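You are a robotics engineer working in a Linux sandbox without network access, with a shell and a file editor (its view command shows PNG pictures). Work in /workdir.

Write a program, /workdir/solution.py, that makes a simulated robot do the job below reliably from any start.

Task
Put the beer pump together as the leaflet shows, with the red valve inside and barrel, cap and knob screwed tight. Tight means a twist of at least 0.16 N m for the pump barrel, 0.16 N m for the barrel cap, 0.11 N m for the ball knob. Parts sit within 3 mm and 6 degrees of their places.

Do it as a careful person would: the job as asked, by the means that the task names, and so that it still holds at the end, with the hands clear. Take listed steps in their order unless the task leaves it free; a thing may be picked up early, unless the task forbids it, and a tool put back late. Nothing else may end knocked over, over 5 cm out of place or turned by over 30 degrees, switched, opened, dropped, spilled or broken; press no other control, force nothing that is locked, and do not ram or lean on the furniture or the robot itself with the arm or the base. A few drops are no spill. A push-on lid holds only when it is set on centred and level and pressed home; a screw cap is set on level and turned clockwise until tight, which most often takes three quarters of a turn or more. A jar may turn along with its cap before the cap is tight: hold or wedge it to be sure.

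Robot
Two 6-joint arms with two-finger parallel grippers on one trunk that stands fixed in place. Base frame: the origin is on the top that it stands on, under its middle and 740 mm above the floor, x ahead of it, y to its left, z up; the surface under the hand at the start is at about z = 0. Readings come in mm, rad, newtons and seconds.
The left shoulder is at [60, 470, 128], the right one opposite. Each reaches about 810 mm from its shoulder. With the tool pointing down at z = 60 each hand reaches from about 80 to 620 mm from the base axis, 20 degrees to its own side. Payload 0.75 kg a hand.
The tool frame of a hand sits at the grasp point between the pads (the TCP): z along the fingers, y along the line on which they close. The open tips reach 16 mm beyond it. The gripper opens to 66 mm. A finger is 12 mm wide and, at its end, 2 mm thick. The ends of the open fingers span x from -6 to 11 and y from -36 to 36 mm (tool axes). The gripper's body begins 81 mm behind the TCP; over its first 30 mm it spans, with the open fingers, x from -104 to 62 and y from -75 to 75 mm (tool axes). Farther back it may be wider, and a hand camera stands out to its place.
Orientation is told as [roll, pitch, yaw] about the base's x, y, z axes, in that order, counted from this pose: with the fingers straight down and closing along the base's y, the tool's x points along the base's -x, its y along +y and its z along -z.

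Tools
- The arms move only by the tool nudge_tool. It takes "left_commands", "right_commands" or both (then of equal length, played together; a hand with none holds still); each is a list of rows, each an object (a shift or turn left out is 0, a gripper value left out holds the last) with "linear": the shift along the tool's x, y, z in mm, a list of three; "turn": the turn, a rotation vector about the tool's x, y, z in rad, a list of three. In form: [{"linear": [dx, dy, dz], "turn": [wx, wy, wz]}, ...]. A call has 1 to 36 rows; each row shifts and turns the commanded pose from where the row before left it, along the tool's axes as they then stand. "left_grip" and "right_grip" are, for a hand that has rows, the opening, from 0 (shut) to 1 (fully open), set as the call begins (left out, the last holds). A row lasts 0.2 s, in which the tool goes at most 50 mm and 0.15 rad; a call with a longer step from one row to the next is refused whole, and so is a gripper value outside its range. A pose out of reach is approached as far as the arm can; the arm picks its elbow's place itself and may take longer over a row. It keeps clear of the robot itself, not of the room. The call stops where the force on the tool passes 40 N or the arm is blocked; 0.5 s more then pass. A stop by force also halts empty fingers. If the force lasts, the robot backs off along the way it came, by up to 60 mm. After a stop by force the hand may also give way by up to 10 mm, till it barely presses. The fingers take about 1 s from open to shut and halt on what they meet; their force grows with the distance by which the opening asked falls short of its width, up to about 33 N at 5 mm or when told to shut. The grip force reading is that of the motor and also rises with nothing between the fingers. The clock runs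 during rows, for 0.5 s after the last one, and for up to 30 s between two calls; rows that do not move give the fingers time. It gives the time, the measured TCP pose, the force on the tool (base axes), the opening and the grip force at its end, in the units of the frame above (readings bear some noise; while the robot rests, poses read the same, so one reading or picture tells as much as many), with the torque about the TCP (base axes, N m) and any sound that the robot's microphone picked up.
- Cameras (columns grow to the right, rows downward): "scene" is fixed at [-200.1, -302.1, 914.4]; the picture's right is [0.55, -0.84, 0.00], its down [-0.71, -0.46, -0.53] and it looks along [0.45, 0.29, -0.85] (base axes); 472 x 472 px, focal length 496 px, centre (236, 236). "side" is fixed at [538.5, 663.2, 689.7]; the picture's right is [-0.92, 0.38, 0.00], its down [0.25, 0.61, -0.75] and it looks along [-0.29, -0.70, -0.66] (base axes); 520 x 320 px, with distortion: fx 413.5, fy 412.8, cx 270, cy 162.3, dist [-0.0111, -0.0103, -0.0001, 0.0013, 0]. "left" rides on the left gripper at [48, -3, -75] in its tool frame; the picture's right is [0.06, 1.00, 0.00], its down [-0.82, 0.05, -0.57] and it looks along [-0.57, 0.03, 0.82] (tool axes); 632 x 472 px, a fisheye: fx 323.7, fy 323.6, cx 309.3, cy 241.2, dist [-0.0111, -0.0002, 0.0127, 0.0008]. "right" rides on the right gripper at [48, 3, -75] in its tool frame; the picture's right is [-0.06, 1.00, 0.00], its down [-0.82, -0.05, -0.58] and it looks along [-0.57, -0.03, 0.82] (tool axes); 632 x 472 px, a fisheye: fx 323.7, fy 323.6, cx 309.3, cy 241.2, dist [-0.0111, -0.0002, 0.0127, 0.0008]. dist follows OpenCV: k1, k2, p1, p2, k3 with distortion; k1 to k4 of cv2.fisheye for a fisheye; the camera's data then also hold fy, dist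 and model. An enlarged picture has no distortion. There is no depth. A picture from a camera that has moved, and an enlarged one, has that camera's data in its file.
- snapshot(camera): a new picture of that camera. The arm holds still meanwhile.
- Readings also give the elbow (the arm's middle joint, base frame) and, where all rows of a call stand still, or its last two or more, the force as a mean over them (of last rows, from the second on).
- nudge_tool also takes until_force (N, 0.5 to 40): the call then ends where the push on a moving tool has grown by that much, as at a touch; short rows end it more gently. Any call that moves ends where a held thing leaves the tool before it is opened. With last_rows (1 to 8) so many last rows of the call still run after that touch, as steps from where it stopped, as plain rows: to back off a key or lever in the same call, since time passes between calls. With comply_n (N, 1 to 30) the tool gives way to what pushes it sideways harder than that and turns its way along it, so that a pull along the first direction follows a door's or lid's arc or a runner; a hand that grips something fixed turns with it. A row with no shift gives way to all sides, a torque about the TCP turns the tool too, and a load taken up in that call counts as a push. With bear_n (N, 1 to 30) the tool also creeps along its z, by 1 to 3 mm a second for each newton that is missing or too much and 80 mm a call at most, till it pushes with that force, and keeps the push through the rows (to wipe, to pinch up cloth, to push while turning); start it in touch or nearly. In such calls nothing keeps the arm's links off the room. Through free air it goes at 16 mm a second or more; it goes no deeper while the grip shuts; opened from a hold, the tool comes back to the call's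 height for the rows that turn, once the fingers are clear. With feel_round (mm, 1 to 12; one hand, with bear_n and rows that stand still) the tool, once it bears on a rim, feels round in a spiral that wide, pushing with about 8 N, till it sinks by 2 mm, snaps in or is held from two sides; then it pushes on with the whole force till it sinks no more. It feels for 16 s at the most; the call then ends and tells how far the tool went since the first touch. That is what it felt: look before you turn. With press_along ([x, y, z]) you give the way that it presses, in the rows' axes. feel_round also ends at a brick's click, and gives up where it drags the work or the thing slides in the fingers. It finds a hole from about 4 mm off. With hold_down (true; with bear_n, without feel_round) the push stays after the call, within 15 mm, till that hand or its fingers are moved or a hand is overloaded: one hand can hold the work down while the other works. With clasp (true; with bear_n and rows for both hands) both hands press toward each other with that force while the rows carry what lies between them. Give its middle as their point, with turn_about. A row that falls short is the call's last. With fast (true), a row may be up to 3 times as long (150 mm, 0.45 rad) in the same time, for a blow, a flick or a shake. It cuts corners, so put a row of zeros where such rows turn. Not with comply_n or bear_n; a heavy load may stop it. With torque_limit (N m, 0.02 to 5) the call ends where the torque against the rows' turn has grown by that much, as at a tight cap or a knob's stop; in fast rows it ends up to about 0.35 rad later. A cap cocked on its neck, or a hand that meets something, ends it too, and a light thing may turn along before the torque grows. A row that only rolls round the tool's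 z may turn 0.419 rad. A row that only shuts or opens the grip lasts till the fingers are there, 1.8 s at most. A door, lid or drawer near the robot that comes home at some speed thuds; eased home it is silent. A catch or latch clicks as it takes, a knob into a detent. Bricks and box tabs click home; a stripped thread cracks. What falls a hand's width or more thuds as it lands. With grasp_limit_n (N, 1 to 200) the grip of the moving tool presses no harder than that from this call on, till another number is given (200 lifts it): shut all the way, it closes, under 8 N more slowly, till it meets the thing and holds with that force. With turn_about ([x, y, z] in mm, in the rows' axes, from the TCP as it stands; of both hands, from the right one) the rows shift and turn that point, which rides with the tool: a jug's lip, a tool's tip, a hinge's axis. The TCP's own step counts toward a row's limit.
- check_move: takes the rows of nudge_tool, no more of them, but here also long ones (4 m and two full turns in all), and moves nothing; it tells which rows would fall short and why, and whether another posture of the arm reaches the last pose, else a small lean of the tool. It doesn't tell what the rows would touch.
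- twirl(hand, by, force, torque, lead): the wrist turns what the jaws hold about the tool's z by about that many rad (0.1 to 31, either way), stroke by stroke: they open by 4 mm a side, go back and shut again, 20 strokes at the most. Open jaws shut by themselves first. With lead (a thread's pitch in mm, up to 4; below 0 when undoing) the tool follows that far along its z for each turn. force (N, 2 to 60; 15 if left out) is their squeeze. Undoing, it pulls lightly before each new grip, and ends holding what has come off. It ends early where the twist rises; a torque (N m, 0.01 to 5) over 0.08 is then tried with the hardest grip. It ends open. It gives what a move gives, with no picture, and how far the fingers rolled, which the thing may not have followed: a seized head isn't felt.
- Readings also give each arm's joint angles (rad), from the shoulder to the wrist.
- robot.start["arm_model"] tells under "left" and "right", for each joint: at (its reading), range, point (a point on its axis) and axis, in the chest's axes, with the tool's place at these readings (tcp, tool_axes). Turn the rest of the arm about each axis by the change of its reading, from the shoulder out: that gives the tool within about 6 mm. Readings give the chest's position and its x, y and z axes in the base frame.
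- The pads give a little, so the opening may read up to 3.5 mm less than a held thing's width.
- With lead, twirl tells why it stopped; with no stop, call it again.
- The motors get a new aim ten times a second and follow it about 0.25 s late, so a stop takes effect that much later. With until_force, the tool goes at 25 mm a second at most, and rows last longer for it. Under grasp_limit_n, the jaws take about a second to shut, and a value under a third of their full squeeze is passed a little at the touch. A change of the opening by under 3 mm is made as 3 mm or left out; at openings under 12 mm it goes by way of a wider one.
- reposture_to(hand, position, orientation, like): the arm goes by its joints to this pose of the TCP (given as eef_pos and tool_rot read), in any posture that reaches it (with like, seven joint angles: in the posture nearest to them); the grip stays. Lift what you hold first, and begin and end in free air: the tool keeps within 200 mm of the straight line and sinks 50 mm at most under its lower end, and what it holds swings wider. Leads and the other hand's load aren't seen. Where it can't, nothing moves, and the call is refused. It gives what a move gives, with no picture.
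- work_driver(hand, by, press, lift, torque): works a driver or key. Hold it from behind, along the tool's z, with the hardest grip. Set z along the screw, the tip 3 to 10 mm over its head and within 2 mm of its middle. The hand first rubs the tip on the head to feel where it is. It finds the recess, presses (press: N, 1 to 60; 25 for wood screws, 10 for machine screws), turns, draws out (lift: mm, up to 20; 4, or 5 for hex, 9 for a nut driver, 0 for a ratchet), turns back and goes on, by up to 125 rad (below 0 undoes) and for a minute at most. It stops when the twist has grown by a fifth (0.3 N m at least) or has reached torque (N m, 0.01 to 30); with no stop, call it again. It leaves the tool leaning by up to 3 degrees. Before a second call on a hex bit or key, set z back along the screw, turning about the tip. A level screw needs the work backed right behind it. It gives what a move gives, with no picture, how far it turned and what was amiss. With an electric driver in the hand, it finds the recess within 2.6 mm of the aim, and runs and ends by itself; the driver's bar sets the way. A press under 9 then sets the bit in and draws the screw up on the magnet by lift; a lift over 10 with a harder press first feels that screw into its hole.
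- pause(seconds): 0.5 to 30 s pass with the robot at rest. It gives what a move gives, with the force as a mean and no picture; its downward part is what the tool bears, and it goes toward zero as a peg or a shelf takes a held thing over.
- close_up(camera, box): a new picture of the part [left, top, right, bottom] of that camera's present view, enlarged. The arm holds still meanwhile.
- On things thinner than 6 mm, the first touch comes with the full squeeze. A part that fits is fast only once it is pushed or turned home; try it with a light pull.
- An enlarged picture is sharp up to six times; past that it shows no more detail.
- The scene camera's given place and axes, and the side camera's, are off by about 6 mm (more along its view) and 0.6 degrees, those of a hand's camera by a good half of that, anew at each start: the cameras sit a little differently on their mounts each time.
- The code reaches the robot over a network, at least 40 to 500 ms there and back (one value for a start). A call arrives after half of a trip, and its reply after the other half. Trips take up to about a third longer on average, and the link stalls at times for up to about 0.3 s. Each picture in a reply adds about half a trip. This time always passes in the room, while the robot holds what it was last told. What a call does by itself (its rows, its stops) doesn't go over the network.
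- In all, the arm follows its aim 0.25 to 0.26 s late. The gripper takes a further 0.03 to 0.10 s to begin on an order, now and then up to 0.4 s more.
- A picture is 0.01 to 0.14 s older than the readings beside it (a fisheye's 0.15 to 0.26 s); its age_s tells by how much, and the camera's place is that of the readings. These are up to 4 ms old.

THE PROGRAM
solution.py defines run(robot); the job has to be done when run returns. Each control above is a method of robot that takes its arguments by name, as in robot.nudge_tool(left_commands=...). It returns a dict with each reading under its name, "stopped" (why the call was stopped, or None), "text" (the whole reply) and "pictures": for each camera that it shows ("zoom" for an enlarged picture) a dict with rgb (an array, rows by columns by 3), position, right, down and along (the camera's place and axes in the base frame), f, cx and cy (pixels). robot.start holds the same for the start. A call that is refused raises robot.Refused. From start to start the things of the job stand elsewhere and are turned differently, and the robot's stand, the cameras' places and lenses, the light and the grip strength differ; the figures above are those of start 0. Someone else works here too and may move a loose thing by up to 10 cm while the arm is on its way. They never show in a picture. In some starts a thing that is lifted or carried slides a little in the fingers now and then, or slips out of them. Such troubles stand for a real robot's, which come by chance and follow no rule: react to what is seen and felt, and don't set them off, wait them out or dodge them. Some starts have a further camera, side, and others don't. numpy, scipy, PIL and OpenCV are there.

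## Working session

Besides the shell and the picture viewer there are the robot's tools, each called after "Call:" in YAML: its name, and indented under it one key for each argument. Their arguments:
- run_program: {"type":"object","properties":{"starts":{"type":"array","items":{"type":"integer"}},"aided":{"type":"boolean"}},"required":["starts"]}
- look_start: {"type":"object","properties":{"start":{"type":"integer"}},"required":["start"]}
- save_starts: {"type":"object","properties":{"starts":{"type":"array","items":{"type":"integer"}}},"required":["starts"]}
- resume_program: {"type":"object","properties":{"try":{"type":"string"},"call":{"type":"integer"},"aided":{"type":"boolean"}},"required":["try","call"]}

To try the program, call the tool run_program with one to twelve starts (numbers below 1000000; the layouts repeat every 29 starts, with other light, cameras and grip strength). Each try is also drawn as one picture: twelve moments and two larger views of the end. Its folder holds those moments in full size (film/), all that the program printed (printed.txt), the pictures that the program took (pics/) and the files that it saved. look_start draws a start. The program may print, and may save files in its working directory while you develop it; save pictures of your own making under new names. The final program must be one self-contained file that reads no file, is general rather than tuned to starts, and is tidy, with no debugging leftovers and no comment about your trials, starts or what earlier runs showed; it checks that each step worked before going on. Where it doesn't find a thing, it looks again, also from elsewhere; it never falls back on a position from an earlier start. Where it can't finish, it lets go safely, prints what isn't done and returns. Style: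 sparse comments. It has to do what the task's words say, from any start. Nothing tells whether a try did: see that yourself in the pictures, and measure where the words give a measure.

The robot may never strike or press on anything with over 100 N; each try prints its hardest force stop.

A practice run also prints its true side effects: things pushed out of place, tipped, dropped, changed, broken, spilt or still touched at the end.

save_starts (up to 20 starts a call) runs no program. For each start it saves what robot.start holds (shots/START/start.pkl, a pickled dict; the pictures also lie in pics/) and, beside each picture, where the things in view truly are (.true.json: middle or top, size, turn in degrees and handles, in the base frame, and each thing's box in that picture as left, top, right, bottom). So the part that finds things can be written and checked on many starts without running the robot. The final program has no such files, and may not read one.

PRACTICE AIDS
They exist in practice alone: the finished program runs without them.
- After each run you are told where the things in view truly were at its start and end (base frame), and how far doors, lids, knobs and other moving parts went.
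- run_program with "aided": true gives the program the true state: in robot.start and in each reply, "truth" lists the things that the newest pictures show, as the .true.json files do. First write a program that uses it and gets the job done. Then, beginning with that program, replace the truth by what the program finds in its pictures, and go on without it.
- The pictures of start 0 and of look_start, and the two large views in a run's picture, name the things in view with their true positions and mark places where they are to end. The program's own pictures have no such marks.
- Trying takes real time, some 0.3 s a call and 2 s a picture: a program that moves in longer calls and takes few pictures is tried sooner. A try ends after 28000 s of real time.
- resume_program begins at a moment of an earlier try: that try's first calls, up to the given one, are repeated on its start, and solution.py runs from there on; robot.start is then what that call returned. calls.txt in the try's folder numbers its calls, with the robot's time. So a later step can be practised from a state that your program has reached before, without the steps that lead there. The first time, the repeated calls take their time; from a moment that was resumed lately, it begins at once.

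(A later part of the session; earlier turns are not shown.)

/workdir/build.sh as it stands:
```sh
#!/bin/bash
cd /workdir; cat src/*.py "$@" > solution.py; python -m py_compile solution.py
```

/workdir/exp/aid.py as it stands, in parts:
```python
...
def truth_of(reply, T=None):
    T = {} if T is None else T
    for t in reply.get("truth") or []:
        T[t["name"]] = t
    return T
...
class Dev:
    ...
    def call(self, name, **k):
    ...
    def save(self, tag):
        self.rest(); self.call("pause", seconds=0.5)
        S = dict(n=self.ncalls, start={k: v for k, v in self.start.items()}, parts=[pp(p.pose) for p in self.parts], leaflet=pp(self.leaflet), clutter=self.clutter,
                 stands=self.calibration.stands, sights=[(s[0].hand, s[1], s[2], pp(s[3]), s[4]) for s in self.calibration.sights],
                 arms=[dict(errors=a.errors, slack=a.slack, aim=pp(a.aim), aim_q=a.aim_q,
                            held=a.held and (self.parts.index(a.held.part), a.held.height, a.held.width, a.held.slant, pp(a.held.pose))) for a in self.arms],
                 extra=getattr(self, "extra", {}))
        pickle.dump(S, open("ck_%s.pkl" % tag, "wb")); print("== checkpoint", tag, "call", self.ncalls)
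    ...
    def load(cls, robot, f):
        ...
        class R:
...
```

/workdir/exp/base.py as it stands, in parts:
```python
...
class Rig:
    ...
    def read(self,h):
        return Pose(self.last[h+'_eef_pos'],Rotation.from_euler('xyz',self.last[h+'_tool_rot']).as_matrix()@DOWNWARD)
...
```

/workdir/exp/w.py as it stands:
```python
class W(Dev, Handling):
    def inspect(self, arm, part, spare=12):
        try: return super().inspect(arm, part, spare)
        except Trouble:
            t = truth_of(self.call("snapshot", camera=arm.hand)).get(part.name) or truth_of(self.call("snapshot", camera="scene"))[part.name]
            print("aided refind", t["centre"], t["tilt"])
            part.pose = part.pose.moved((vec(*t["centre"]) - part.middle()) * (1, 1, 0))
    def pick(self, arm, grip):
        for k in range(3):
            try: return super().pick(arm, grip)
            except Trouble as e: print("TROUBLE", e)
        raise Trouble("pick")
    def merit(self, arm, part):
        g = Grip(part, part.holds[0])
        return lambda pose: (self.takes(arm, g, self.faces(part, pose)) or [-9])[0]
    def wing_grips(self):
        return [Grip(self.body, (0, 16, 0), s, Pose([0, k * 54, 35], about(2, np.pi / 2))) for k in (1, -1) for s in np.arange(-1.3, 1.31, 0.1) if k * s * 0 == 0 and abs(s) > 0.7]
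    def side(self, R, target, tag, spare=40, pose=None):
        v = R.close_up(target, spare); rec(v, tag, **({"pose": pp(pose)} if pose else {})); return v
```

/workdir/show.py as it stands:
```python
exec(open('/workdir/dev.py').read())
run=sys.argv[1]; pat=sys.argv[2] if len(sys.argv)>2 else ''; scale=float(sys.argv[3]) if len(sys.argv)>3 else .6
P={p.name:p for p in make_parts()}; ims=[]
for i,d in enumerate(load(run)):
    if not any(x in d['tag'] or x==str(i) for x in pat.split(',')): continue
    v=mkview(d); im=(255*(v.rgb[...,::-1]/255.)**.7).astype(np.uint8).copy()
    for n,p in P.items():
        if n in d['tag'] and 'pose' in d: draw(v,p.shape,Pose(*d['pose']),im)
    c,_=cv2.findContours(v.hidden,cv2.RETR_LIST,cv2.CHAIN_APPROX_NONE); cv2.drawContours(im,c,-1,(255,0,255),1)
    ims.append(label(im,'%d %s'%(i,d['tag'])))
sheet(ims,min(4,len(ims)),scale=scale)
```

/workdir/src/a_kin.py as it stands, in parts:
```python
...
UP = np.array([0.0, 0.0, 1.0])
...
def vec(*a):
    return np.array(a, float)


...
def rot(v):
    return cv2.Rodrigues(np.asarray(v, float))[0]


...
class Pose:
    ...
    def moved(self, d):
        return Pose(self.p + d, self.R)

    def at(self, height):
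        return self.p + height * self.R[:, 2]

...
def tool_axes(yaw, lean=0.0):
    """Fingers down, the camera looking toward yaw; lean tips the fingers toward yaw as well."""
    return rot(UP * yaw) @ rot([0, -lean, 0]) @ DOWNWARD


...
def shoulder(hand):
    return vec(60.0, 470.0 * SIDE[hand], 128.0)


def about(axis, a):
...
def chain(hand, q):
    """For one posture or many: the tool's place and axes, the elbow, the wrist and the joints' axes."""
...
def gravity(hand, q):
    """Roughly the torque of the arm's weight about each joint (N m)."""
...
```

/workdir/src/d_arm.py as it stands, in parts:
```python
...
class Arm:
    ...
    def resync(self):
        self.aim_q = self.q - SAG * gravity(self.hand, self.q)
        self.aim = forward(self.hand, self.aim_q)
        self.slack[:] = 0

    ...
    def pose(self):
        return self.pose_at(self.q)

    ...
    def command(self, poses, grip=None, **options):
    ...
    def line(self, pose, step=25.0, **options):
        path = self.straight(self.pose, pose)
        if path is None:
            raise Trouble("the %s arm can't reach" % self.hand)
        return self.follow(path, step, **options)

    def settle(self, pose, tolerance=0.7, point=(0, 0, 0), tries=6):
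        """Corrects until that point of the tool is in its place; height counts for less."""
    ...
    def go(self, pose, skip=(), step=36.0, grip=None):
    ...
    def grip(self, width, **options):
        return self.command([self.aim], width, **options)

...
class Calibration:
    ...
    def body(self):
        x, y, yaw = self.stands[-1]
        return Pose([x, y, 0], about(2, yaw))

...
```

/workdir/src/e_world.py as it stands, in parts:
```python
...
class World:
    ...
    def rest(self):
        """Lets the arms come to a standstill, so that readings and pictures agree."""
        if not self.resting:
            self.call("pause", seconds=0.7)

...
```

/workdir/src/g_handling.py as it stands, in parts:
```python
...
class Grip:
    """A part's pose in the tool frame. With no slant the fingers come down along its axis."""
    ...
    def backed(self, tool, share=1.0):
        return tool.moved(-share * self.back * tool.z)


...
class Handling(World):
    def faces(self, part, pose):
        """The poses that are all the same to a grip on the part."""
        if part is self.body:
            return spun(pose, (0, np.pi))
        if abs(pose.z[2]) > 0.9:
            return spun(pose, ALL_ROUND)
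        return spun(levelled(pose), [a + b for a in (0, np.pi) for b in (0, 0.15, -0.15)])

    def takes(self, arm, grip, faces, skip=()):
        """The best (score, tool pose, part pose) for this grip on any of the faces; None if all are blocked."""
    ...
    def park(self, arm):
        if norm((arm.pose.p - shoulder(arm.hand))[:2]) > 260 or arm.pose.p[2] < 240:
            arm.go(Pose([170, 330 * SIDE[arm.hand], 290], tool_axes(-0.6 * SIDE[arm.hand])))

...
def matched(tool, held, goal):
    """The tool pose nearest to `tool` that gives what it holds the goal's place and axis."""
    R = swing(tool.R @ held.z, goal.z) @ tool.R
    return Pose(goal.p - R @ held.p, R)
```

View /workdir/v/a.png

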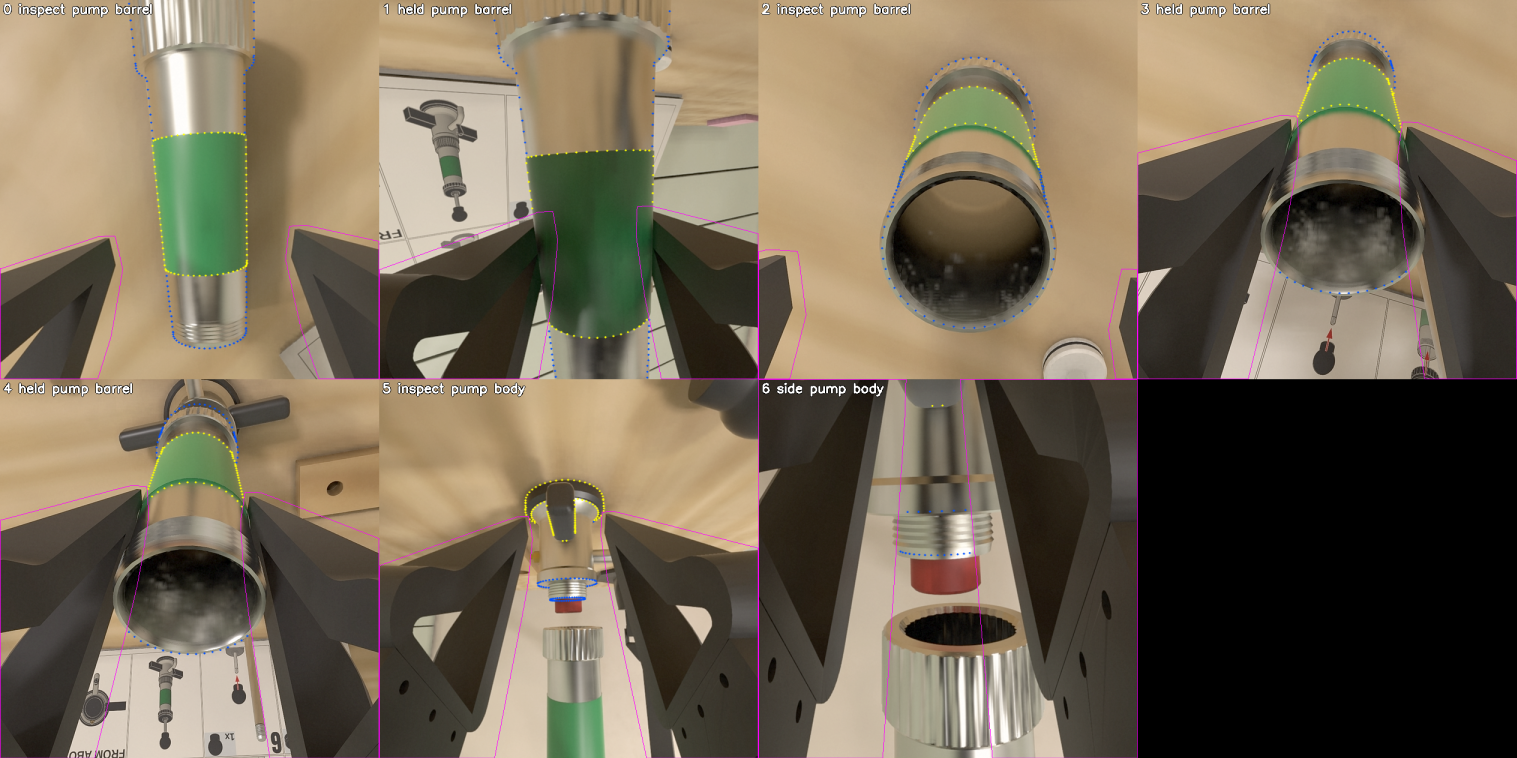

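```bash
cd /workdir && cat >> exp/w.py <<'E'
    def brief(self, r):
        return " / ".join(l for l in r["text"].split("\n") if not l.startswith(("left_", "right_", "chest", "truth")))[:400]
E
cat > exp/e8.py <<'E'
def run(robot):
    w = W.load(robot, "/workdir/runs/016_start0/ck_barrel_over.pkl"); L, R = w.arms
    seat = w.body.pose @ Pose([0, 0, 72])
    tool = matched(L.pose, L.held.pose, seat)
    L.settle(tool.moved(27 * UP), 0.5, L.held.pose.p)
    w.side(R, seat.at(18), "side pump barrel", 30, L.pose @ L.held.pose)
    for dz in (20, 14, 10, 6, 2, -2):
        L.line(tool.moved(dz * UP), 3, learn=False); w.rest()
        print(dz, (L.pose @ L.held.pose).p - seat.p, L.force)
    w.side(R, seat.at(12), "side pump barrel", 30, L.pose @ L.held.pose)
    w.save("barrel_on")
    for k in range(4):
        q6 = L.q[5]
        r = w.call("twirl", hand="left", by=3.0, torque=0.25, lead=2.0); L.resync()
        print(w.brief(r), L.pose.p - tool.p, q6, L.q[5], L.width)
        w.side(R, seat.at(12), "side", 30)
E
./build.sh exp/aid.py exp/w.py exp/e8.py
```

```text
(no output)
```

Call:
resume_program:
  try: "016_start0"
  call: 183
  aided: true

```text
start 0: the program ran to its end; ended at 490 s after 29 calls; force stops 0; side effects: kp body is still touched; picture: runs/017_start0/film.png
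truly, at the start (base frame, mm): check valve middle [416.0, 99.0, 12.0], turned 15.0 degrees; pump plunger middle [447.0, 149.0, 88.0], turned 139.0 degrees; pump barrel middle [433.0, -95.0, 21.0], turned -46.0 degrees; barrel cap middle [92.0, -149.0, 12.0], turned -48.0 degrees; ball knob middle [155.0, 29.0, 17.0], turned -99.0 degrees; beer pump body middle [293.0, 50.0, 42.0], turned -90.0 degrees; drying block middle [315.0, 295.0, 9.0], turned -90.0 degrees; leaflet middle [634.0, 70.0, 133.0], turned -94.0 degrees
truly, at the end (base frame, mm): check valve middle [245.0, 138.0, 83.0], turned 8.0 degrees; pump plunger middle [447.0, 149.0, 88.0], turned 139.0 degrees; pump barrel middle [245.0, 138.0, 140.0], turned -2.0 degrees; barrel cap middle [92.0, -149.0, 12.0], turned -48.0 degrees; ball knob middle [155.0, 29.0, 17.0], turned -99.0 degrees; beer pump body middle [229.0, 138.0, 42.0], turned -90.0 degrees; drying block middle [315.0, 295.0, 9.0], turned -90.0 degrees; leaflet middle [634.0, 70.0, 133.0], turned -94.0 degrees
20 [ 0.2  -0.53 19.85] [0.4  0.1  0.14]
14 [ 0.31 -0.08 13.55] [0.09 0.27 0.52]
10 [ 0.11 -0.24  9.55] [ 0.25 -0.07  0.22]
6 [ 1.78 -0.57  7.75] [ 1.06 -0.01  4.44]
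2 [ 3.14 -2.23  7.26] [ 1.52 -0.35 11.27]
-2 [ 3.74 -3.3   7.07] [ 0.66  0.59 14.17]
== checkpoint barrel_on call 200
clock: 353.6 / fingers rolled: 3.002 / strokes: 2 [ 8.12  4.35 -0.86] 0.882859548498374 -2.113035301171298 53.6
clock: 424.3 / fingers rolled: 1.902 / strokes: 3 / stopped: the twist at the wrist rose to the torque asked for [17.75  4.21 -1.56] -2.113018976466732 -1.4205132847170148 64.1
clock: 460.7 / stopped: the force on the tool changed by as much as was asked; the commanded pose is now the measured one / fingers rolled: 1.047 / strokes: 1 [15.88  0.04 17.67] -1.4205132847170148 -2.523127926876206 65.5
clock: 488.1 / fingers rolled: 3.002 / strokes: 3 [12.41 -1.26 14.6 ] -2.5239641542175146 -2.3598207705853436 56.7
```

```bash
cd /workdir && python show.py 017_start0
```

```text
(no output)
```

View /workdir/v/a.png

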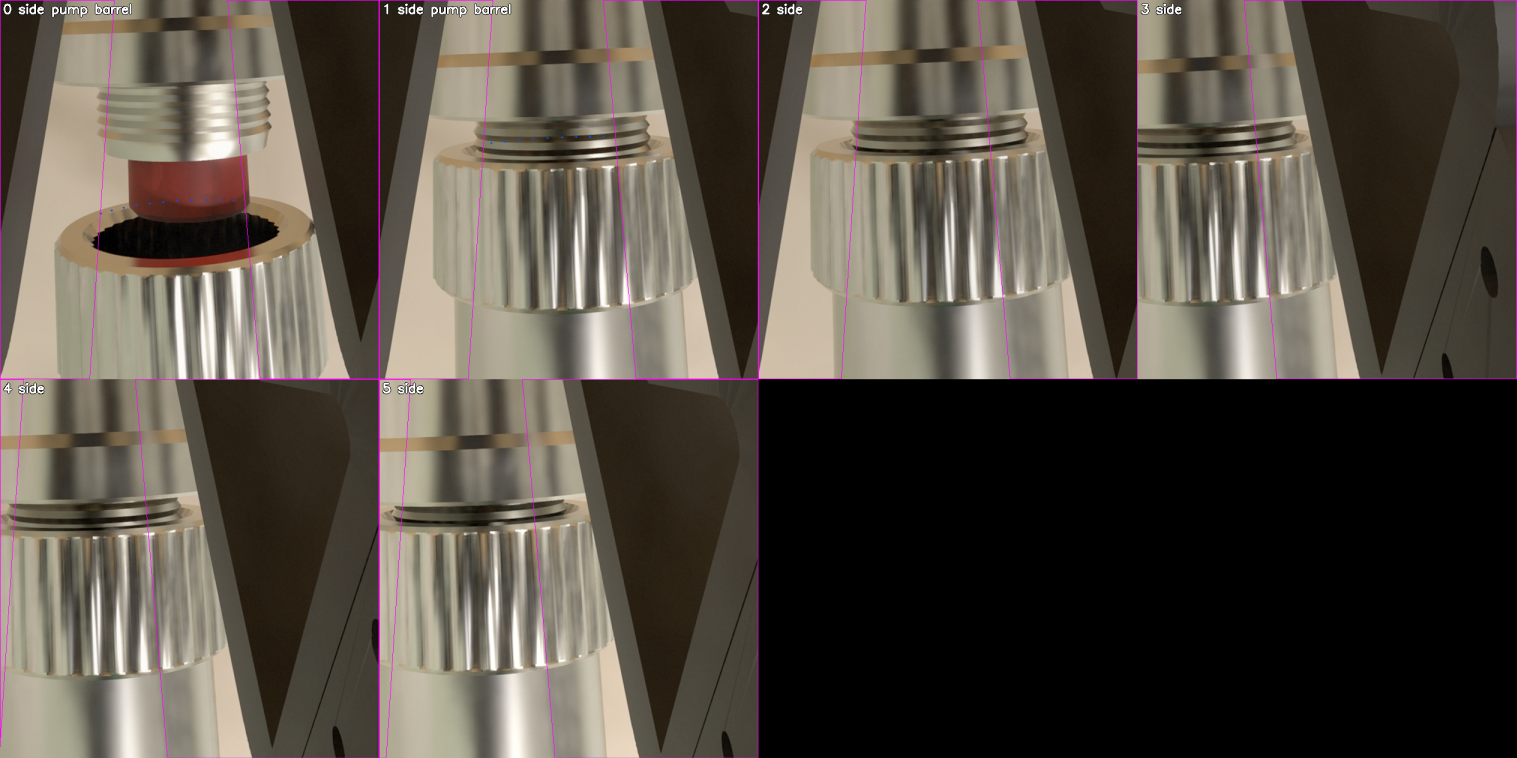

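```bash
cd /workdir && cat >> exp/w.py <<'E'
    def roll(self, arm, by, lead=0.0, rate=0.3, **opt):
        n = int(np.ceil(abs(by) / rate))
        P = [(arm.aim @ Pose([0, 0, 0], about(2, by * (k + 1) / n))).moved(-UP * lead * by / 2 / np.pi * (k + 1) / n) for k in range(n)]
        return arm.command(P, **opt)
E
cat > exp/e8.py <<'E'
def run(robot):
    w = W.load(robot, "/workdir/runs/016_start0/ck_barrel_over.pkl"); L, R = w.arms
    seat = w.body.pose @ Pose([0, 0, 72])
    w.roll(L, -(2.9 - L.q[5]))
    tool = matched(L.pose, L.held.pose, seat)
    L.settle(tool.moved(27 * UP), 0.5, L.held.pose.p)
    for dz in (14, 9, 5):
        L.line(tool.moved(dz * UP), 3, learn=False); w.rest()
    def log(r):
        print("q6 %.2f" % L.q[5], L.pose.p - tool.p, "F", L.force, "Tz %.2f" % r["left_wrist_torque"][2], "B", R.pose.p - b0, R.force, r["stopped"])
    b0 = R.pose.p
    for stroke in range(4):
        for k in range(6):
            r = w.roll(L, 0.95, 2.0, 0.16, torque_limit=0.25); log(r)
            if r["stopped"]: break
        if r["stopped"]: break
        L.grip(50); w.roll(L, -(2.9 - L.q[5])); L.grip(0)
    print(w.brief(r))
    w.side(R, seat.at(12), "side", 30)
    print(truth_of(w.last).get("pump barrel"), [k for k in w.last])
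    w.save("barrel_tight")
    for k in range(12):
        r = w.roll(L, 0.06, 0, 0.03); log(r); print(w.brief(r))
    w.side(R, seat.at(12), "side", 30)
    print(truth_of(w.last).get("pump barrel"), truth_of(w.last).get("beer pump body"))
E
./build.sh exp/aid.py exp/w.py exp/e8.py
```

```text
(no output)
```

Call:
resume_program:
  try: "016_start0"
  call: 183
  aided: true

```text
start 0: the program ran to its end; ended at 441 s after 73 calls; force stops 0; side effects: kp barrel is still touched; picture: runs/018_start0/film.png
truly, at the start (base frame, mm): check valve middle [416.0, 99.0, 12.0], turned 15.0 degrees; pump plunger middle [447.0, 149.0, 88.0], turned 139.0 degrees; pump barrel middle [433.0, -95.0, 21.0], turned -46.0 degrees; barrel cap middle [92.0, -149.0, 12.0], turned -48.0 degrees; ball knob middle [155.0, 29.0, 17.0], turned -99.0 degrees; beer pump body middle [293.0, 50.0, 42.0], turned -90.0 degrees; drying block middle [315.0, 295.0, 9.0], turned -90.0 degrees; leaflet middle [634.0, 70.0, 133.0], turned -94.0 degrees
truly, at the end (base frame, mm): check valve middle [236.0, 149.0, 85.0], turned 30.0 degrees; pump plunger middle [447.0, 149.0, 88.0], turned 139.0 degrees; pump barrel middle [237.0, 155.0, 144.0], turned -27.0 degrees; barrel cap middle [92.0, -149.0, 12.0], turned -48.0 degrees; ball knob middle [155.0, 29.0, 17.0], turned -99.0 degrees; beer pump body middle [220.0, 147.0, 45.0], turned -99.0 degrees; drying block middle [315.0, 295.0, 9.0], turned -90.0 degrees; leaflet middle [634.0, 70.0, 133.0], turned -94.0 degrees
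h', 'pictures']
== checkpoint barrel_tight call 242
q6 2.85 [-14.74  -9.28  -6.26] F [ 0.9 -1.9  0.9] Tz 0.06 B [22.96 -4.87 -0.06] [ 0.  -0.5 -0.1] None
clock: 428.1 / left joints allow a turn about the tool's z of: [5.76, -0.175]
q6 2.79 [-15.45  -8.59  -6.23] F [ 0.   0.9 -1.3] Tz 0.07 B [22.86 -4.77  0.04] [ 0.4 -0.3 -0.1] None
clock: 429.1 / left joints allow a turn about the tool's z of: [5.76, -0.175]
q6 2.72 [-14.94  -9.38  -6.26] F [ 1.4 -1.7  1.7] Tz 0.07 B [22.85 -4.76  0.06] [ 0.2 -0.3  0.7] None
clock: 430.1 / left joints allow a turn about the tool's z of: [5.76, -0.349]
q6 2.66 [-15.85  -8.79  -6.53] F [-0.5  0.6  1. ] Tz 0.04 B [22.64 -4.45  0.27] [ 0.8 -0.5  0.4] None
clock: 431.2 / left joints allow a turn about the tool's z of: [5.585, -0.349]
q6 2.61 [-14.94  -9.38  -6.55] F [ 0.6 -0.9  1.1] Tz 0.04 B [22.54 -4.45  0.27] [ 1.   0.  -0.4] None
clock: 432.2 / left joints allow a turn about the tool's z of: [5.585, -0.349]
q6 2.54 [-15.44  -9.68  -6.54] F [ 0.1 -1.1  1.2] Tz 0.03 B [22.54 -4.45  0.37] [-0.6  0.3  0.7] None
clock: 433.3 / left joints allow a turn about the tool's z of: [5.585, -0.524]
q6 2.49 [-15.44  -8.98  -6.63] F [-0.6 -0.6  1.2] Tz 0.05 B [22.53 -4.35  0.37] [ 0.   0.9 -0.9] None
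clock: 434.3 / left joints allow a turn about the tool's z of: [5.411, -0.524]
q6 2.43 [-15.14  -8.98  -6.64] F [ 1.5 -2.1  2.4] Tz 0.05 B [22.54 -4.35  0.46] [-1.7 -0.2 -0.4] None
clock: 435.3 / left joints allow a turn about the tool's z of: [5.411, -0.524]
q6 2.37 [-15.43  -9.98  -6.45] F [ 0.  -2.9  1.4] Tz 0.04 B [22.44 -4.36  0.46] [-0.5  0.6  0. ] None
clock: 436.3 / left joints allow a turn about the tool's z of: [5.411, -0.698]
q6 2.30 [-16.15  -8.79  -6.52] F [-0.4  2.3  0. ] Tz 0.03 B [22.45 -4.27  0.55] [ 0.6 -0.7 -0.4] None
clock: 437.3 / left joints allow a turn about the tool's z of: [5.236, -0.698]
q6 2.25 [-15.85  -8.79  -6.52] F [ 0.1 -0.3 -0.2] Tz 0.01 B [22.45 -4.27  0.55] [ 0.7 -0.5 -0.5] None
clock: 438.3 / left joints allow a turn about the tool's z of: [5.236, -0.698]
q6 2.19 [-15.34  -8.98  -6.62] F [-1.2  0.4  0.5] Tz 0.07 B [22.45 -4.27  0.55] [0.6 0.8 0.2] None
clock: 439.3 / left joints allow a turn about the tool's z of: [5.236, -0.873]
{'name': 'pump barrel', 'centre': [237.0, 155.0, 144.0], 'size': [44.0, 44.0, 130.0], 'yaw': -27.0, 'tilt': 6, 'foot_top_z': [76.0, 212.0]} {'name': 'beer pump body', 'centre': [220.0, 147.0, 45.0], 'size': [136.0, 102.0, 84.0], 'yaw': -99.0, 'tilt': 6, 'foot_top_z': [-5.0, 95.0]}
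```

```bash
cd /workdir && grep -v "^clock" runs/018_start0/printed.txt | head -30
```

```text
q6 1.95 [-0.94  0.11 16.14] F [-2.1  3.  17.9] Tz 0.13 B [ 0.11 -0.1  -0.11] [-2.4 -6.4  2.3] None
q6 1.01 [-0.94  0.53 15.38] F [-0.8  4.  17.5] Tz 0.12 B [ 0.21 -0.3  -0.21] [-2.2 -5.7  3.5] None
q6 0.05 [ 0.34  1.05 15.  ] F [-0.8  4.7 15.5] Tz 0.09 B [ 0.21 -0.49 -0.41] [-3.4 -5.6  3.1] None
q6 -0.89 [ 1.83  1.17 13.28] F [ 0.7  3.6 16.7] Tz 0.10 B [ 0.11 -0.5  -0.52] [-2.7 -5.9  1.9] None
q6 -1.85 [ 2.93  0.78 12.54] F [ 1.2  3.7 16. ] Tz 0.10 B [ 0.12 -0.31 -0.33] [-2.2 -3.   2.8] None
q6 -2.80 [ 2.94  0.18 11.6 ] F [ 1.5  1.5 16. ] Tz 0.03 B [ 0.21 -0.01 -0.22] [-1.9 -3.5  1.5] None
q6 0.91 [-11.87  -8.14   2.63] F [ 0.7 -0.1 -0.2] Tz -0.01 B [23.95 -4.26  0.55] [1.2 0.8 0.2] None
q6 -0.04 [-13.85  -9.24   2.64] F [ 0.5 -1.1  0.7] Tz 0.06 B [23.85 -4.26  0.55] [ 0.6 -0.2 -0.5] None
q6 -0.99 [-14.64  -9.65   2.03] F [-0.2 -1.  -0.1] Tz 0.07 B [23.65 -4.26  0.55] [ 0.3  1.4 -0.8] None
q6 -1.94 [-14.55  -9.36   1.89] F [-1.4 -0.4  2.1] Tz 0.11 B [23.55 -4.26  0.55] [ 1.   0.6 -0.4] None
q6 -2.89 [-14.14  -9.55   1.66] F [ 0.6 -1.4  1.7] Tz 0.08 B [23.46 -4.46  0.75] [ 0.7  0.6 -0.5] None
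q6 -3.05 [-14.54  -9.05   0.76] F [-0.1 -0.6  1.1] Tz 0.10 B [23.46 -4.46  0.75] [0.2 0.5 0.4] None
q6 1.95 [-15.52  -9.54   0.28] F [-0.1 -0.7  0.7] Tz 0.08 B [25.67 -6.05 -0.16] [ 1.6 -0.5 -0.4] None
q6 1.01 [-15.42  -9.63   0.32] F [0.4 0.6 0.3] Tz 0.05 B [25.57 -6.05 -0.36] [ 0.3 -2.7 -0.3] None
q6 0.05 [-15.22  -9.72   0.04] F [ 0.3 -2.   0.3] Tz 0.08 B [25.38 -5.95 -0.47] [ 0.8  0.  -1.1] None
q6 -0.89 [-15.33  -9.42  -0.68] F [-0.2  1.6  1.1] Tz 0.05 B [25.28 -6.06 -0.57] [-0.2 -0.7 -1.9] None
q6 -1.84 [-14.93  -9.22  -1.32] F [-0.6  0.1  0.7] Tz 0.03 B [25.18 -6.06 -0.67] [ 0.2 -2.3 -0.9] None
q6 -2.79 [-14.93  -9.32  -1.75] F [ 0.6 -1.4  1. ] Tz 0.05 B [25.08 -6.06 -0.78] [ 0.1 -3.3  0.1] None
q6 1.96 [-15.53  -9.11  -3.01] F [0.  1.2 0.4] Tz 0.08 B [24.58 -5.96 -0.77] [ 0.  -1.  -0.6] None
q6 1.01 [-15.13  -9.59  -3.6 ] F [-0.5 -1.8  0.9] Tz 0.06 B [24.48 -5.96 -0.77] [ 0.5 -0.9 -1.2] None
q6 0.06 [-15.65  -8.7   -3.74] F [-0.6 -0.1  0.7] Tz 0.06 B [24.38 -5.96 -0.77] [ 0.4 -1.2 -1.5] None
q6 -0.89 [-15.04  -9.59  -3.69] F [ 0.5 -0.8  1.6] Tz 0.09 B [24.36 -5.94 -0.86] [ 1.1 -2.  -0.8] None
q6 -1.84 [-15.04  -9.19  -4.92] F [ 0.  -0.8  1.2] Tz 0.05 B [24.26 -5.94 -0.86] [ 0.6 -2.2 -1. ] None
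q6 -2.80 [-15.14  -9.29  -5.75] F [0.1 0.2 0.6] Tz 0.07 B [24.16 -5.94 -0.96] [ 0.2 -0.4 -0.6] None
{'name': 'pump barrel', 'centre': [219.0, 159.0, 145.0], 'size': [44.0, 44.0, 130.0], 'yaw': -24.0, 'tilt': 11, 'foot_top_z': [76.0, 214.0]} ['stopped', 'text', '3.87 times; it has an f, cx and cy of its own', 'truth', 'pictures']
== checkpoint barrel_tight call 242
q6 2.85 [-14.74  -9.28  -6.26] F [ 0.9 -1.9  0.9] Tz 0.06 B [22.96 -4.87 -0.06] [ 0.  -0.5 -0.1] None
q6 2.79 [-15.45  -8.59  -6.23] F [ 0.   0.9 -1.3] Tz 0.07 B [22.86 -4.77  0.04] [ 0.4 -0.3 -0.1] None
q6 2.72 [-14.94  -9.38  -6.26] F [ 1.4 -1.7  1.7] Tz 0.07 B [22.85 -4.76  0.06] [ 0.2 -0.3  0.7] None
q6 2.66 [-15.85  -8.79  -6.53] F [-0.5  0.6  1. ] Tz 0.04 B [22.64 -4.45  0.27] [ 0.8 -0.5  0.4] None
```

```bash
cd /workdir && head -34 runs/018_start0/trace.txt | cut -c1-210; grep -A22 "^#20[3-5] " runs/018_start0/texts.txt | grep -v "^right_\|chest\|left_e\|left_f\|left_w\|left_t\|left_m" | head -40
```

```text
184 nudge_tool left=7 t=328.2 | l p [226.8 140.2 208.4] z [-0.8  0. ] F [-0.1  0.5 -1.1] T [ 0.03  0.   -0.04] w 36.4
185 pause seconds=0.7 t=329.5 | l p [226.7 140.1 208.3] z [-0.8  0.1] F [-0.2  1.1 -0.9] T [ 0.01 -0.03 -0.06] w 36.2
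186 nudge_tool left=1 t=330.3 | l p [230.6 139.3 202.9] z [-0.7  1.7] F [-0.8  3.8 -2.7] T [-0.05 -0.02  0.02] w 36.2
187 pause seconds=0.7 t=331.6 | l p [230.8 138.8 202.9] z [-0.7  1.7] F [-1.8  3.9 -3. ] T [-0.1  -0.01  0.01] w 36.2
188 nudge_tool left=1 t=332.4 | l p [231.1 137.9 203.1] z [-0.7  2. ] F [-0.6  3.7 -3.2] T [-0.08 -0.02  0.06] w 36.2
189 pause seconds=0.7 t=333.7 | l p [231.4 137.6 203.2] z [-0.6  1.9] F [-1.4  3.2 -2.8] T [-0.01  0.08  0.06] w 36.2
190 nudge_tool left=1 t=334.5 | l p [230.3 137.  201.3] z [-0.7  1.7] F [ 2.7 -4.7 -0.4] T [ 0.07 -0.02 -0.02] w 36.2
191 pause seconds=0.7 t=335.8 | l p [230.1 137.1 201.3] z [-0.7  1.7] F [ 2.5 -4.4 -0.2] T [ 0.04 -0.03 -0.05] w 36.2
192 nudge_tool left=1 t=336.6 | l p [230.4 138.8 202.7] z [-0.6  1.8] F [ 0.8 -0.4 -3.4] T [-0.01 -0.03 -0.06] w 36.2
193 pause seconds=0.7 t=337.9 | l p [230.5 138.7 203.1] z [-0.6  1.8] F [ 0.6 -1.  -3.2] T [ 0.    0.01 -0.02] w 36.2
194 nudge_tool left=1 t=338.8 | l p [230.9 137.8 204.4] z [-0.4  1.7] F [-1.2  4.1 -3.1] T [-0.03  0.02 -0.02] w 36.2
195 pause seconds=0.7 t=340.1 | l p [230.5 137.4 204.3] z [-0.4  1.7] F [-1.2  3.8 -3. ] T [-0.01 -0.04 -0.07] w 36.2
196 nudge_tool left=1 t=340.9 | l p [230.3 137.7 203.1] z [-0.5  1.8] F [ 0.6 -2.1 -0.1] T [0.04 0.07 0.03] w 36.2
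197 pause seconds=0.7 t=342.2 | l p [230.2 138.1 202.7] z [-0.5  1.9] F [ 0.9 -2.3 -0.1] T [0.03 0.05 0.01] w 36.2
198 nudge_tool left=6 t=344.0 | l p [231.6 137.5 193.2] z [-0.3  1.8] F [ 1.6 -1.9  9.2] T [0.07 0.22 0.02] w 36.2
199 pause seconds=0.7 t=345.3 | l p [231.8 137.7 193.1] z [-0.3  1.8] F [ 1.1 -1.4  9. ] T [0.03 0.21 0.03] w 36.2
200 nudge_tool left=4 t=346.7 | l p [231.8 137.8 193.1] z [-0.   1.1] F [ 0.3  0.5 12.8] T [0.11 0.21 0.03] w 36.2
201 pause seconds=0.7 t=348.0 | l p [231.8 137.8 193.1] z [-0.   1.1] F [ 0.4  0.3 12.8] T [0.12 0.21 0.09] w 36.2
202 nudge_tool left=5 t=349.6 | l p [231.8 137.8 192.9] z [0.2 0.5] F [ 0.3  2.9 16.3] T [ 0.13  0.12 -0.07] w 36.2
203 pause seconds=0.7 t=351.0 | l p [231.9 137.8 192.8] z [0.3 0.5] F [ 0.   3.5 16.5] T [ 0.16  0.18 -0.03] w 36.2
204 nudge_tool torque_limit=0.25 left=6 t=352.9 | l p [229.5 138.1 192.4] z [-0.   0.5] F [-2.1  3.  17.9] T [0.23 0.08 0.13] w 36.2
205 nudge_tool torque_limit=0.25 left=6 t=354.8 | l p [229.5 138.5 191.6] z [0.1 0.6] F [-0.8  4.  17.5] T [0.19 0.05 0.12] w 36.2
206 nudge_tool torque_limit=0.25 left=6 t=356.6 | l p [230.8 139.  191.2] z [0.3 0.6] F [-0.8  4.7 15.5] T [0.14 0.12 0.09] w 36.2
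207 nudge_tool torque_limit=0.25 left=6 t=358.5 | l p [232.3 139.2 189.5] z [0.5 0.7] F [ 0.7  3.6 16.7] T [0.22 0.18 0.1 ] w 36.2
208 nudge_tool torque_limit=0.25 left=6 t=360.4 | l p [233.4 138.8 188.8] z [0.6 0.9] F [ 1.2  3.7 16. ] T [0.15 0.06 0.1 ] w 36.2
209 nudge_tool torque_limit=0.25 left=6 t=362.3 | l p [233.4 138.2 187.8] z [0.5 0.6] F [ 1.5  1.5 16. ] T [0.17 0.04 0.03] w 36.2
210 nudge_tool left=1 left_grip=0.758 t=364.1 | l p [233.4 138.7 187.9] z [0.5 0.6] F [-1.1  1.8 -1.2] T [-0.08 -0.01  0.  ] w 50.2
211 nudge_tool left=20 t=368.4 | l p [218.3 131.7 178.9] z [-1.1  1.3] F [-0.5  1.9 -0.1] T [0.05 0.01 0.04] w 50.2 STOP stopped in row 18 (right hand): the held thing left the tool; the commanded pose is now t
212 nudge_tool left=1 left_grip=0.0 t=369.8 | l p [218.7 130.5 178.8] z [-1.  1.] F [ 0.4 -0.2 -0.2] T [-0.03  0.02  0.02] w 0.0
213 nudge_tool torque_limit=0.25 left=6 t=371.6 | l p [218.6 129.8 178.9] z [-1.   0.8] F [ 0.7 -0.1 -0.2] T [ 0.07  0.06 -0.01] w 0.0
214 nudge_tool torque_limit=0.25 left=6 t=373.4 | l p [216.6 128.7 178.9] z [-1.   0.7] F [ 0.5 -1.1  0.7] T [-0.04  0.01  0.06] w 0.0
215 nudge_tool torque_limit=0.25 left=6 t=375.2 | l p [215.8 128.3 178.3] z [-1.3  0.7] F [-0.2 -1.  -0.1] T [-0.05  0.02  0.07] w 0.0
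216 nudge_tool torque_limit=0.25 left=6 t=377.0 | l p [215.9 128.6 178.1] z [-1.3  0.6] F [-1.4 -0.4  2.1] T [ 0.05 -0.07  0.11] w 0.0
217 nudge_tool torque_limit=0.25 left=6 t=378.8 | l p [216.3 128.4 177.9] z [-1.1  0.7] F [ 0.6 -1.4  1.7] T [0.02 0.03 0.08] w 0.0
#203 pause
clock: 351.0
left_grip_width: 36.2
left_gripper_force: 33.2
left_joint angles: [1.11, 0.054, 0.0, 1.62, -0.012, 1.447, 2.887]
#204 nudge_tool
clock: 352.9
left_grip_width: 36.2
left_gripper_force: 33.0
left_joint angles: [1.114, 0.052, 0.0, 1.625, -0.007, 1.445, 1.953]
left joints allow a turn about the tool's z of: [4.887, -1.047]
#205 nudge_tool
clock: 354.8
left_grip_width: 36.2
left_gripper_force: 32.7
left_joint angles: [1.114, 0.051, 0.0, 1.628, -0.009, 1.445, 1.005]
left joints allow a turn about the tool's z of: [4.014, -1.92]
#206 nudge_tool
clock: 356.6
```

View /workdir/runs/018_start0/film.png

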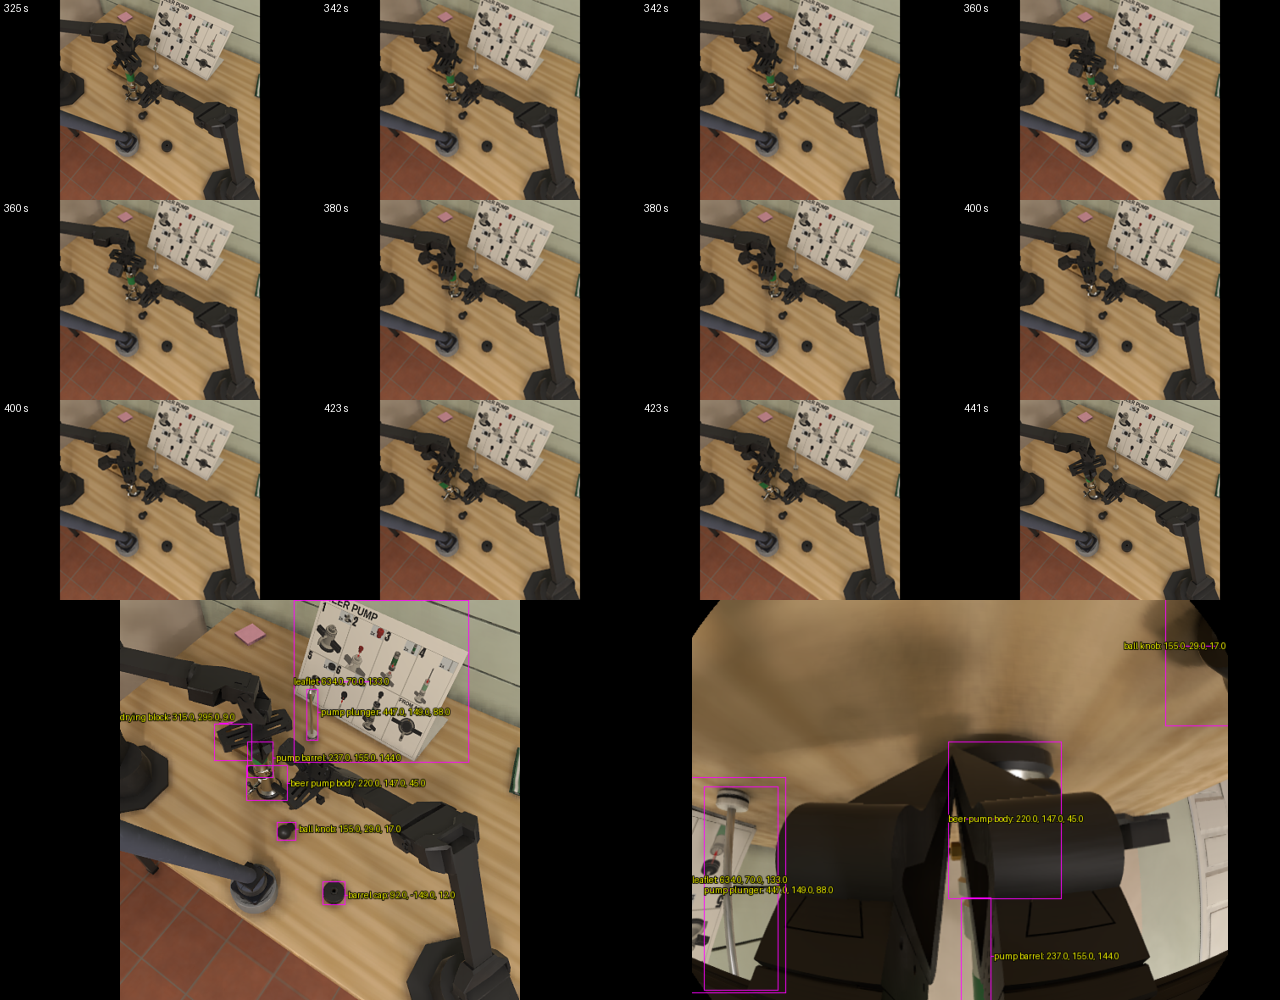

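```bash
cd /workdir && cat > exp/e9.py <<'E'
def run(robot):
    w = W.load(robot, "/workdir/runs/012_start0/ck_cal.pkl"); L, R = w.arms
    out = []
    def log(a, tag, pr=False):
        w.call("pause", seconds=0.6); r = w.last
        out.append((a.hand, tag, a.aim_q.copy(), a.q.copy(), a.force.copy(), vec(*r[a.hand + "_wrist_torque"])))
        if pr: print(tag, a.read.p - a.aim.p, a.force, vec(*r[a.hand + "_wrist_torque"]))
    for p, R0 in (((260, -200), tool_axes(1.0)), ((330, -330), tool_axes(0.3, 0.6)), ((200, -250), tool_axes(2.5, -0.4))):
        P = Pose([*p, 30], R0); R.go(P, grip=0); R.settle(P.moved(-10 * UP)); log(R, "free", True)
        for d in [(0, 0, -6)] * 4 + [(5, 0, 0), (-10, 0, 0), (5, 5, 0), (0, -10, 0), (0, 5, 0)]:
            R.command([R.aim.moved(vec(*d) / 2), R.aim.moved(vec(*d))]); log(R, "press", p[0] == 260)
        for d in ((.05, 0, 0), (-.1, 0, 0), (.05, .05, 0), (0, -.1, 0), (0, .05, 0)):
            R.command([R.aim @ Pose([0, 0, 0], rot(d))]); log(R, "press")
        R.command([R.aim.moved(UP * 20), R.aim.moved(UP * 40)]); log(R, "free", True)
    # hold the body, press, then open
    w.park(R); g = Grip(w.body, w.body.holds[0]); take = w.takes(L, g, w.faces(w.body, w.body.pose))
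    L.go(g.backed(take[1]), grip=66); L.line(take[1]); L.settle(take[1]); L.grip(0); log(L, "free", True)
    L.command([L.aim.moved(-4 * UP), L.aim.moved(-8 * UP)]); log(L, "press", True)
    r = L.grip(66); print(w.brief(r), L.read.p - L.aim.p, L.force); log(L, "x", True)
    L.command([L.aim] * 3); log(L, "x", True)
    L.command([L.aim.moved(UP * 8)]); log(L, "x", True)
    L.grip(0); log(L, "x", True)
    a0 = L.aim
    r = L.command([L.aim.moved(-2 * k * UP) for k in range(1, 12)], until_force=4.0); print(w.brief(r), L.read.p - a0.p, L.force); log(L, "x", True)
    L.command([L.aim] * 3); log(L, "x", True)
    pickle.dump(out, open("stiff.pkl", "wb"))
E
./build.sh exp/aid.py exp/w.py exp/e9.py
```

```text
(no output)
```

Call:
resume_program:
  try: "012_start0"
  call: 54

```text
start 0: the program crashed; ended at 182 s after 41 calls; force stops 1, the hardest at 46 N; side effects: none; picture: runs/019_start0/film.png
truly, at the start (base frame, mm): check valve middle [416.0, 99.0, 12.0], turned 15.0 degrees; pump plunger middle [447.0, 149.0, 88.0], turned 139.0 degrees; pump barrel middle [433.0, -95.0, 21.0], turned -46.0 degrees; barrel cap middle [92.0, -149.0, 12.0], turned -48.0 degrees; ball knob middle [155.0, 29.0, 17.0], turned -99.0 degrees; beer pump body middle [293.0, 50.0, 42.0], turned -90.0 degrees; drying block middle [315.0, 295.0, 9.0], turned -90.0 degrees; leaflet middle [634.0, 70.0, 133.0], turned -94.0 degrees
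truly, at the end (base frame, mm): check valve middle [416.0, 99.0, 12.0], turned 15.0 degrees; pump plunger middle [447.0, 149.0, 88.0], turned 139.0 degrees; pump barrel middle [433.0, -95.0, 21.0], turned -46.0 degrees; barrel cap middle [92.0, -149.0, 12.0], turned -48.0 degrees; ball knob middle [155.0, 29.0, 17.0], turned -99.0 degrees; beer pump body middle [293.0, 50.0, 42.0], turned -90.0 degrees; drying block middle [315.0, 295.0, 9.0], turned -90.0 degrees
free [ 0.6  -3.33 -4.44] [0.49 0.41 1.77] [-0.06  0.02  0.02]
press [ 0.7  -3.13 -0.34] [-1.14 -2.79 15.42] [-0.16  0.11 -0.01]
press [ 0.7  -3.13  5.66] [-3.58 -6.92 29.56] [-0.43  0.32  0.  ]
press [-3.04 -4.13 -6.93] [0.26 0.97 0.44] [-0.05 -0.01  0.  ]
press [-2.94 -4.13 -1.03] [-2.6  -3.06 15.85] [-0.3   0.17  0.  ]
press [-8.04 -4.03 -0.93] [-7.24 -6.34 16.  ] [-0.12  0.06 -0.1 ]
press [ 1.96 -4.33 -0.93] [ 1.03 -1.7  13.  ] [-0.17  0.15  0.06]
press [-2.94 -9.13 -1.03] [ -5.6  -10.9   18.02] [-0.19  0.08 -0.01]
press [-3.04  0.77 -0.93] [-1.28  0.81 12.93] [-0.17  0.14 -0.09]
press [-3.04 -4.23 -0.93] [-3.65 -4.71 12.81] [-0.06  0.03  0.02]
free [ -5.64  -6.93 -13.13] [ 0.02  0.05 -2.9 ] [ 0.06 -0.02 -0.02]
Traceback (most recent call last):
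  File "solution.py", line 1336, in run
    P = Pose([*p, 30], R0); R.go(P, grip=0); R.settle(P.moved(-10 * UP)); log(R, "free", True)
                            ~~~~^^^^^^^^^^^
  File "solution.py", line 796, in go
    raise Trouble("the %s arm can't reach" % self.hand)
<run_path>.Trouble: the right arm can't reach
```

```bash
cd /workdir && cat > /tmp/t5.py <<'E'
exec(open('/workdir/dev.py').read())
D=[d for d in pickle.load(open('/workdir/runs/019_start0/stiff.pkl','rb')) if d[1]!='x']
def torques(h,q,F,T):
    p,R,el,wr,ax=chain(h,q); O=[shoulder(h)]*2+[el]+[wr]*3
    return np.array([ax[j]@(np.cross((p-O[j])/1e3,F)+T) for j in range(6)])
A=np.array([torques(h,q,F,T) for h,t,a,q,F,T in D]); Y=np.array([q-a for h,t,a,q,F,T in D])*1e3; G=np.array([gravity(d[0],d[3]) for d in D])
for j in range(6):
    X=np.c_[A[:,j],G[:,j],np.ones(len(D))]; c=np.linalg.lstsq(X,Y[:,j],rcond=None)[0]; print(j,c,'res',(Y[:,j]-X@c).std().round(2),'range',Y[:,j].std().round(1))
E
python /tmp/t5.py
```

```text
Traceback (most recent call last):
  File "/tmp/t5.py", line 2, in <module>
    D=[d for d in pickle.load(open('/workdir/runs/019_start0/stiff.pkl','rb')) if d[1]!='x']
                              ~~~~^^^^^^^^^^^^^^^^^^^^^^^^^^^^^^^^^^^^^^^^^^^
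FileNotFoundError: [Errno 2] No such file or directory: '/workdir/runs/019_start0/stiff.pkl'
```

```bash
cd /workdir && sed -i 's/((330, -330), tool_axes(0.3, 0.6)), ((200, -250), tool_axes(2.5, -0.4))/((330, -330), tool_axes(1.3, 0.25)), ((300, -100), tool_axes(2.5, -0.3))/; s/\[(0, 0, -6)\] \* 4/[(0, 0, -4)] * 3/; s/log(R, "press", p\[0\] == 260)/log(R, "press")/' exp/e9.py && ./build.sh exp/aid.py exp/w.py exp/e9.py; sed -i 's/019_/020_/' /tmp/t5.py
```

```text
(no output)
```

Call:
resume_program:
  try: "012_start0"
  call: 54

```text
start 0: the program ran to its end; ended at 291 s after 131 calls; force stops 1, the hardest at 44 N; side effects: kp body is still touched; picture: runs/020_start0/film.png
truly, at the start (base frame, mm): check valve middle [416.0, 99.0, 12.0], turned 15.0 degrees; pump plunger middle [447.0, 149.0, 88.0], turned 139.0 degrees; pump barrel middle [433.0, -95.0, 21.0], turned -46.0 degrees; barrel cap middle [92.0, -149.0, 12.0], turned -48.0 degrees; ball knob middle [155.0, 29.0, 17.0], turned -99.0 degrees; beer pump body middle [293.0, 50.0, 42.0], turned -90.0 degrees; drying block middle [315.0, 295.0, 9.0], turned -90.0 degrees; leaflet middle [634.0, 70.0, 133.0], turned -94.0 degrees
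truly, at the end (base frame, mm): check valve middle [416.0, 99.0, 12.0], turned 15.0 degrees; pump plunger middle [447.0, 149.0, 88.0], turned 139.0 degrees; pump barrel middle [433.0, -95.0, 21.0], turned -46.0 degrees; barrel cap middle [92.0, -149.0, 12.0], turned -48.0 degrees; ball knob middle [155.0, 29.0, 17.0], turned -99.0 degrees; beer pump body middle [293.0, 50.0, 42.0], turned -90.0 degrees; drying block middle [315.0, 295.0, 9.0], turned -90.0 degrees; leaflet middle [634.0, 70.0, 133.0], turned -94.0 degrees
free [-0.51 -2.34 -4.46] [0.5  0.4  1.58] [0.   0.07 0.02]
free [ -4.71  -7.44 -12.96] [-0.02  0.17 -3.03] [ 0.04 -0.06  0.  ]
free [-2.39 -0.86 -3.58] [0.52 0.02 1.97] [-0.04  0.07 -0.02]
free [ -8.23  -3.7  -10.62] [ 0.07 -0.32 -2.99] [0.05 0.01 0.01]
free [-6.6  -3.98 -9.38] [-2.21 -3.92  0.34] [0.   0.   0.05]
free [ -6.1   -5.78 -17.88] [-0.38 -0.45 -2.34] [ 0.07 -0.04  0.  ]
free [ -0.86   6.04 -19.3 ] [ 2.21 -3.25  0.06] [0.22 0.11 0.03]
press [ -0.86   6.14 -11.5 ] [ 0.51 -0.98  6.68] [0.58 0.11 0.05]
clock: 277.5 / left joints allow a turn about the tool's z of: [4.014, -1.92] / stops so far: 1, the hardest at 44 N [ -1.46   4.94 -11.6 ] [-0.67  1.37  1.28]
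x [ -1.46   4.84 -11.6 ] [-1.51  2.38 -0.08] [ 0.01 -0.03  0.  ]
x [ -1.46   4.74 -11.6 ] [-1.27  2.48  0.26] [ 0.07 -0.02 -0.03]
x [ -2.56   6.04 -17.4 ] [-1.31  2.22 -1.32] [-0.04 -0.06 -0.01]
x [ -2.26   5.94 -16.7 ] [-1.53  2.92 -0.16] [-0.06  0.05  0.  ]
clock: 287.6 / left joints allow a turn about the tool's z of: [4.014, -1.92] / stops so far: 1, the hardest at 44 N / stopped in row 5 (left hand): the force on the tool changed by as much as was asked; the commanded pose now lies on the row's line, as far along as the tool got [ -2.26   5.84 -16.7 ] [ 0.5 -0.2  3.1]
x [ -1.94   3.56 -14.2 ] [-0.95  1.93  1.89] [ 0.04  0.12 -0.07]
x [ -1.94   3.46 -14.2 ] [-1.23  2.87  1.2 ] [ 0.06  0.08 -0.06]
```

```bash
cd /workdir && python /tmp/t5.py
```

```text
0 [13.91  0.    0.6 ] res 3.83 range 6.8
1 [3.93 1.94 1.9 ] res 6.06 range 14.2
2 [ 5.51  4.18 -4.99] res 3.0 range 8.3
3 [ 9.06 29.92  1.26] res 3.61 range 5.0
4 [6.99 4.9  3.85] res 6.51 range 10.5
5 [  23.34 1189.95   -2.91] res 4.61 range 5.4
```

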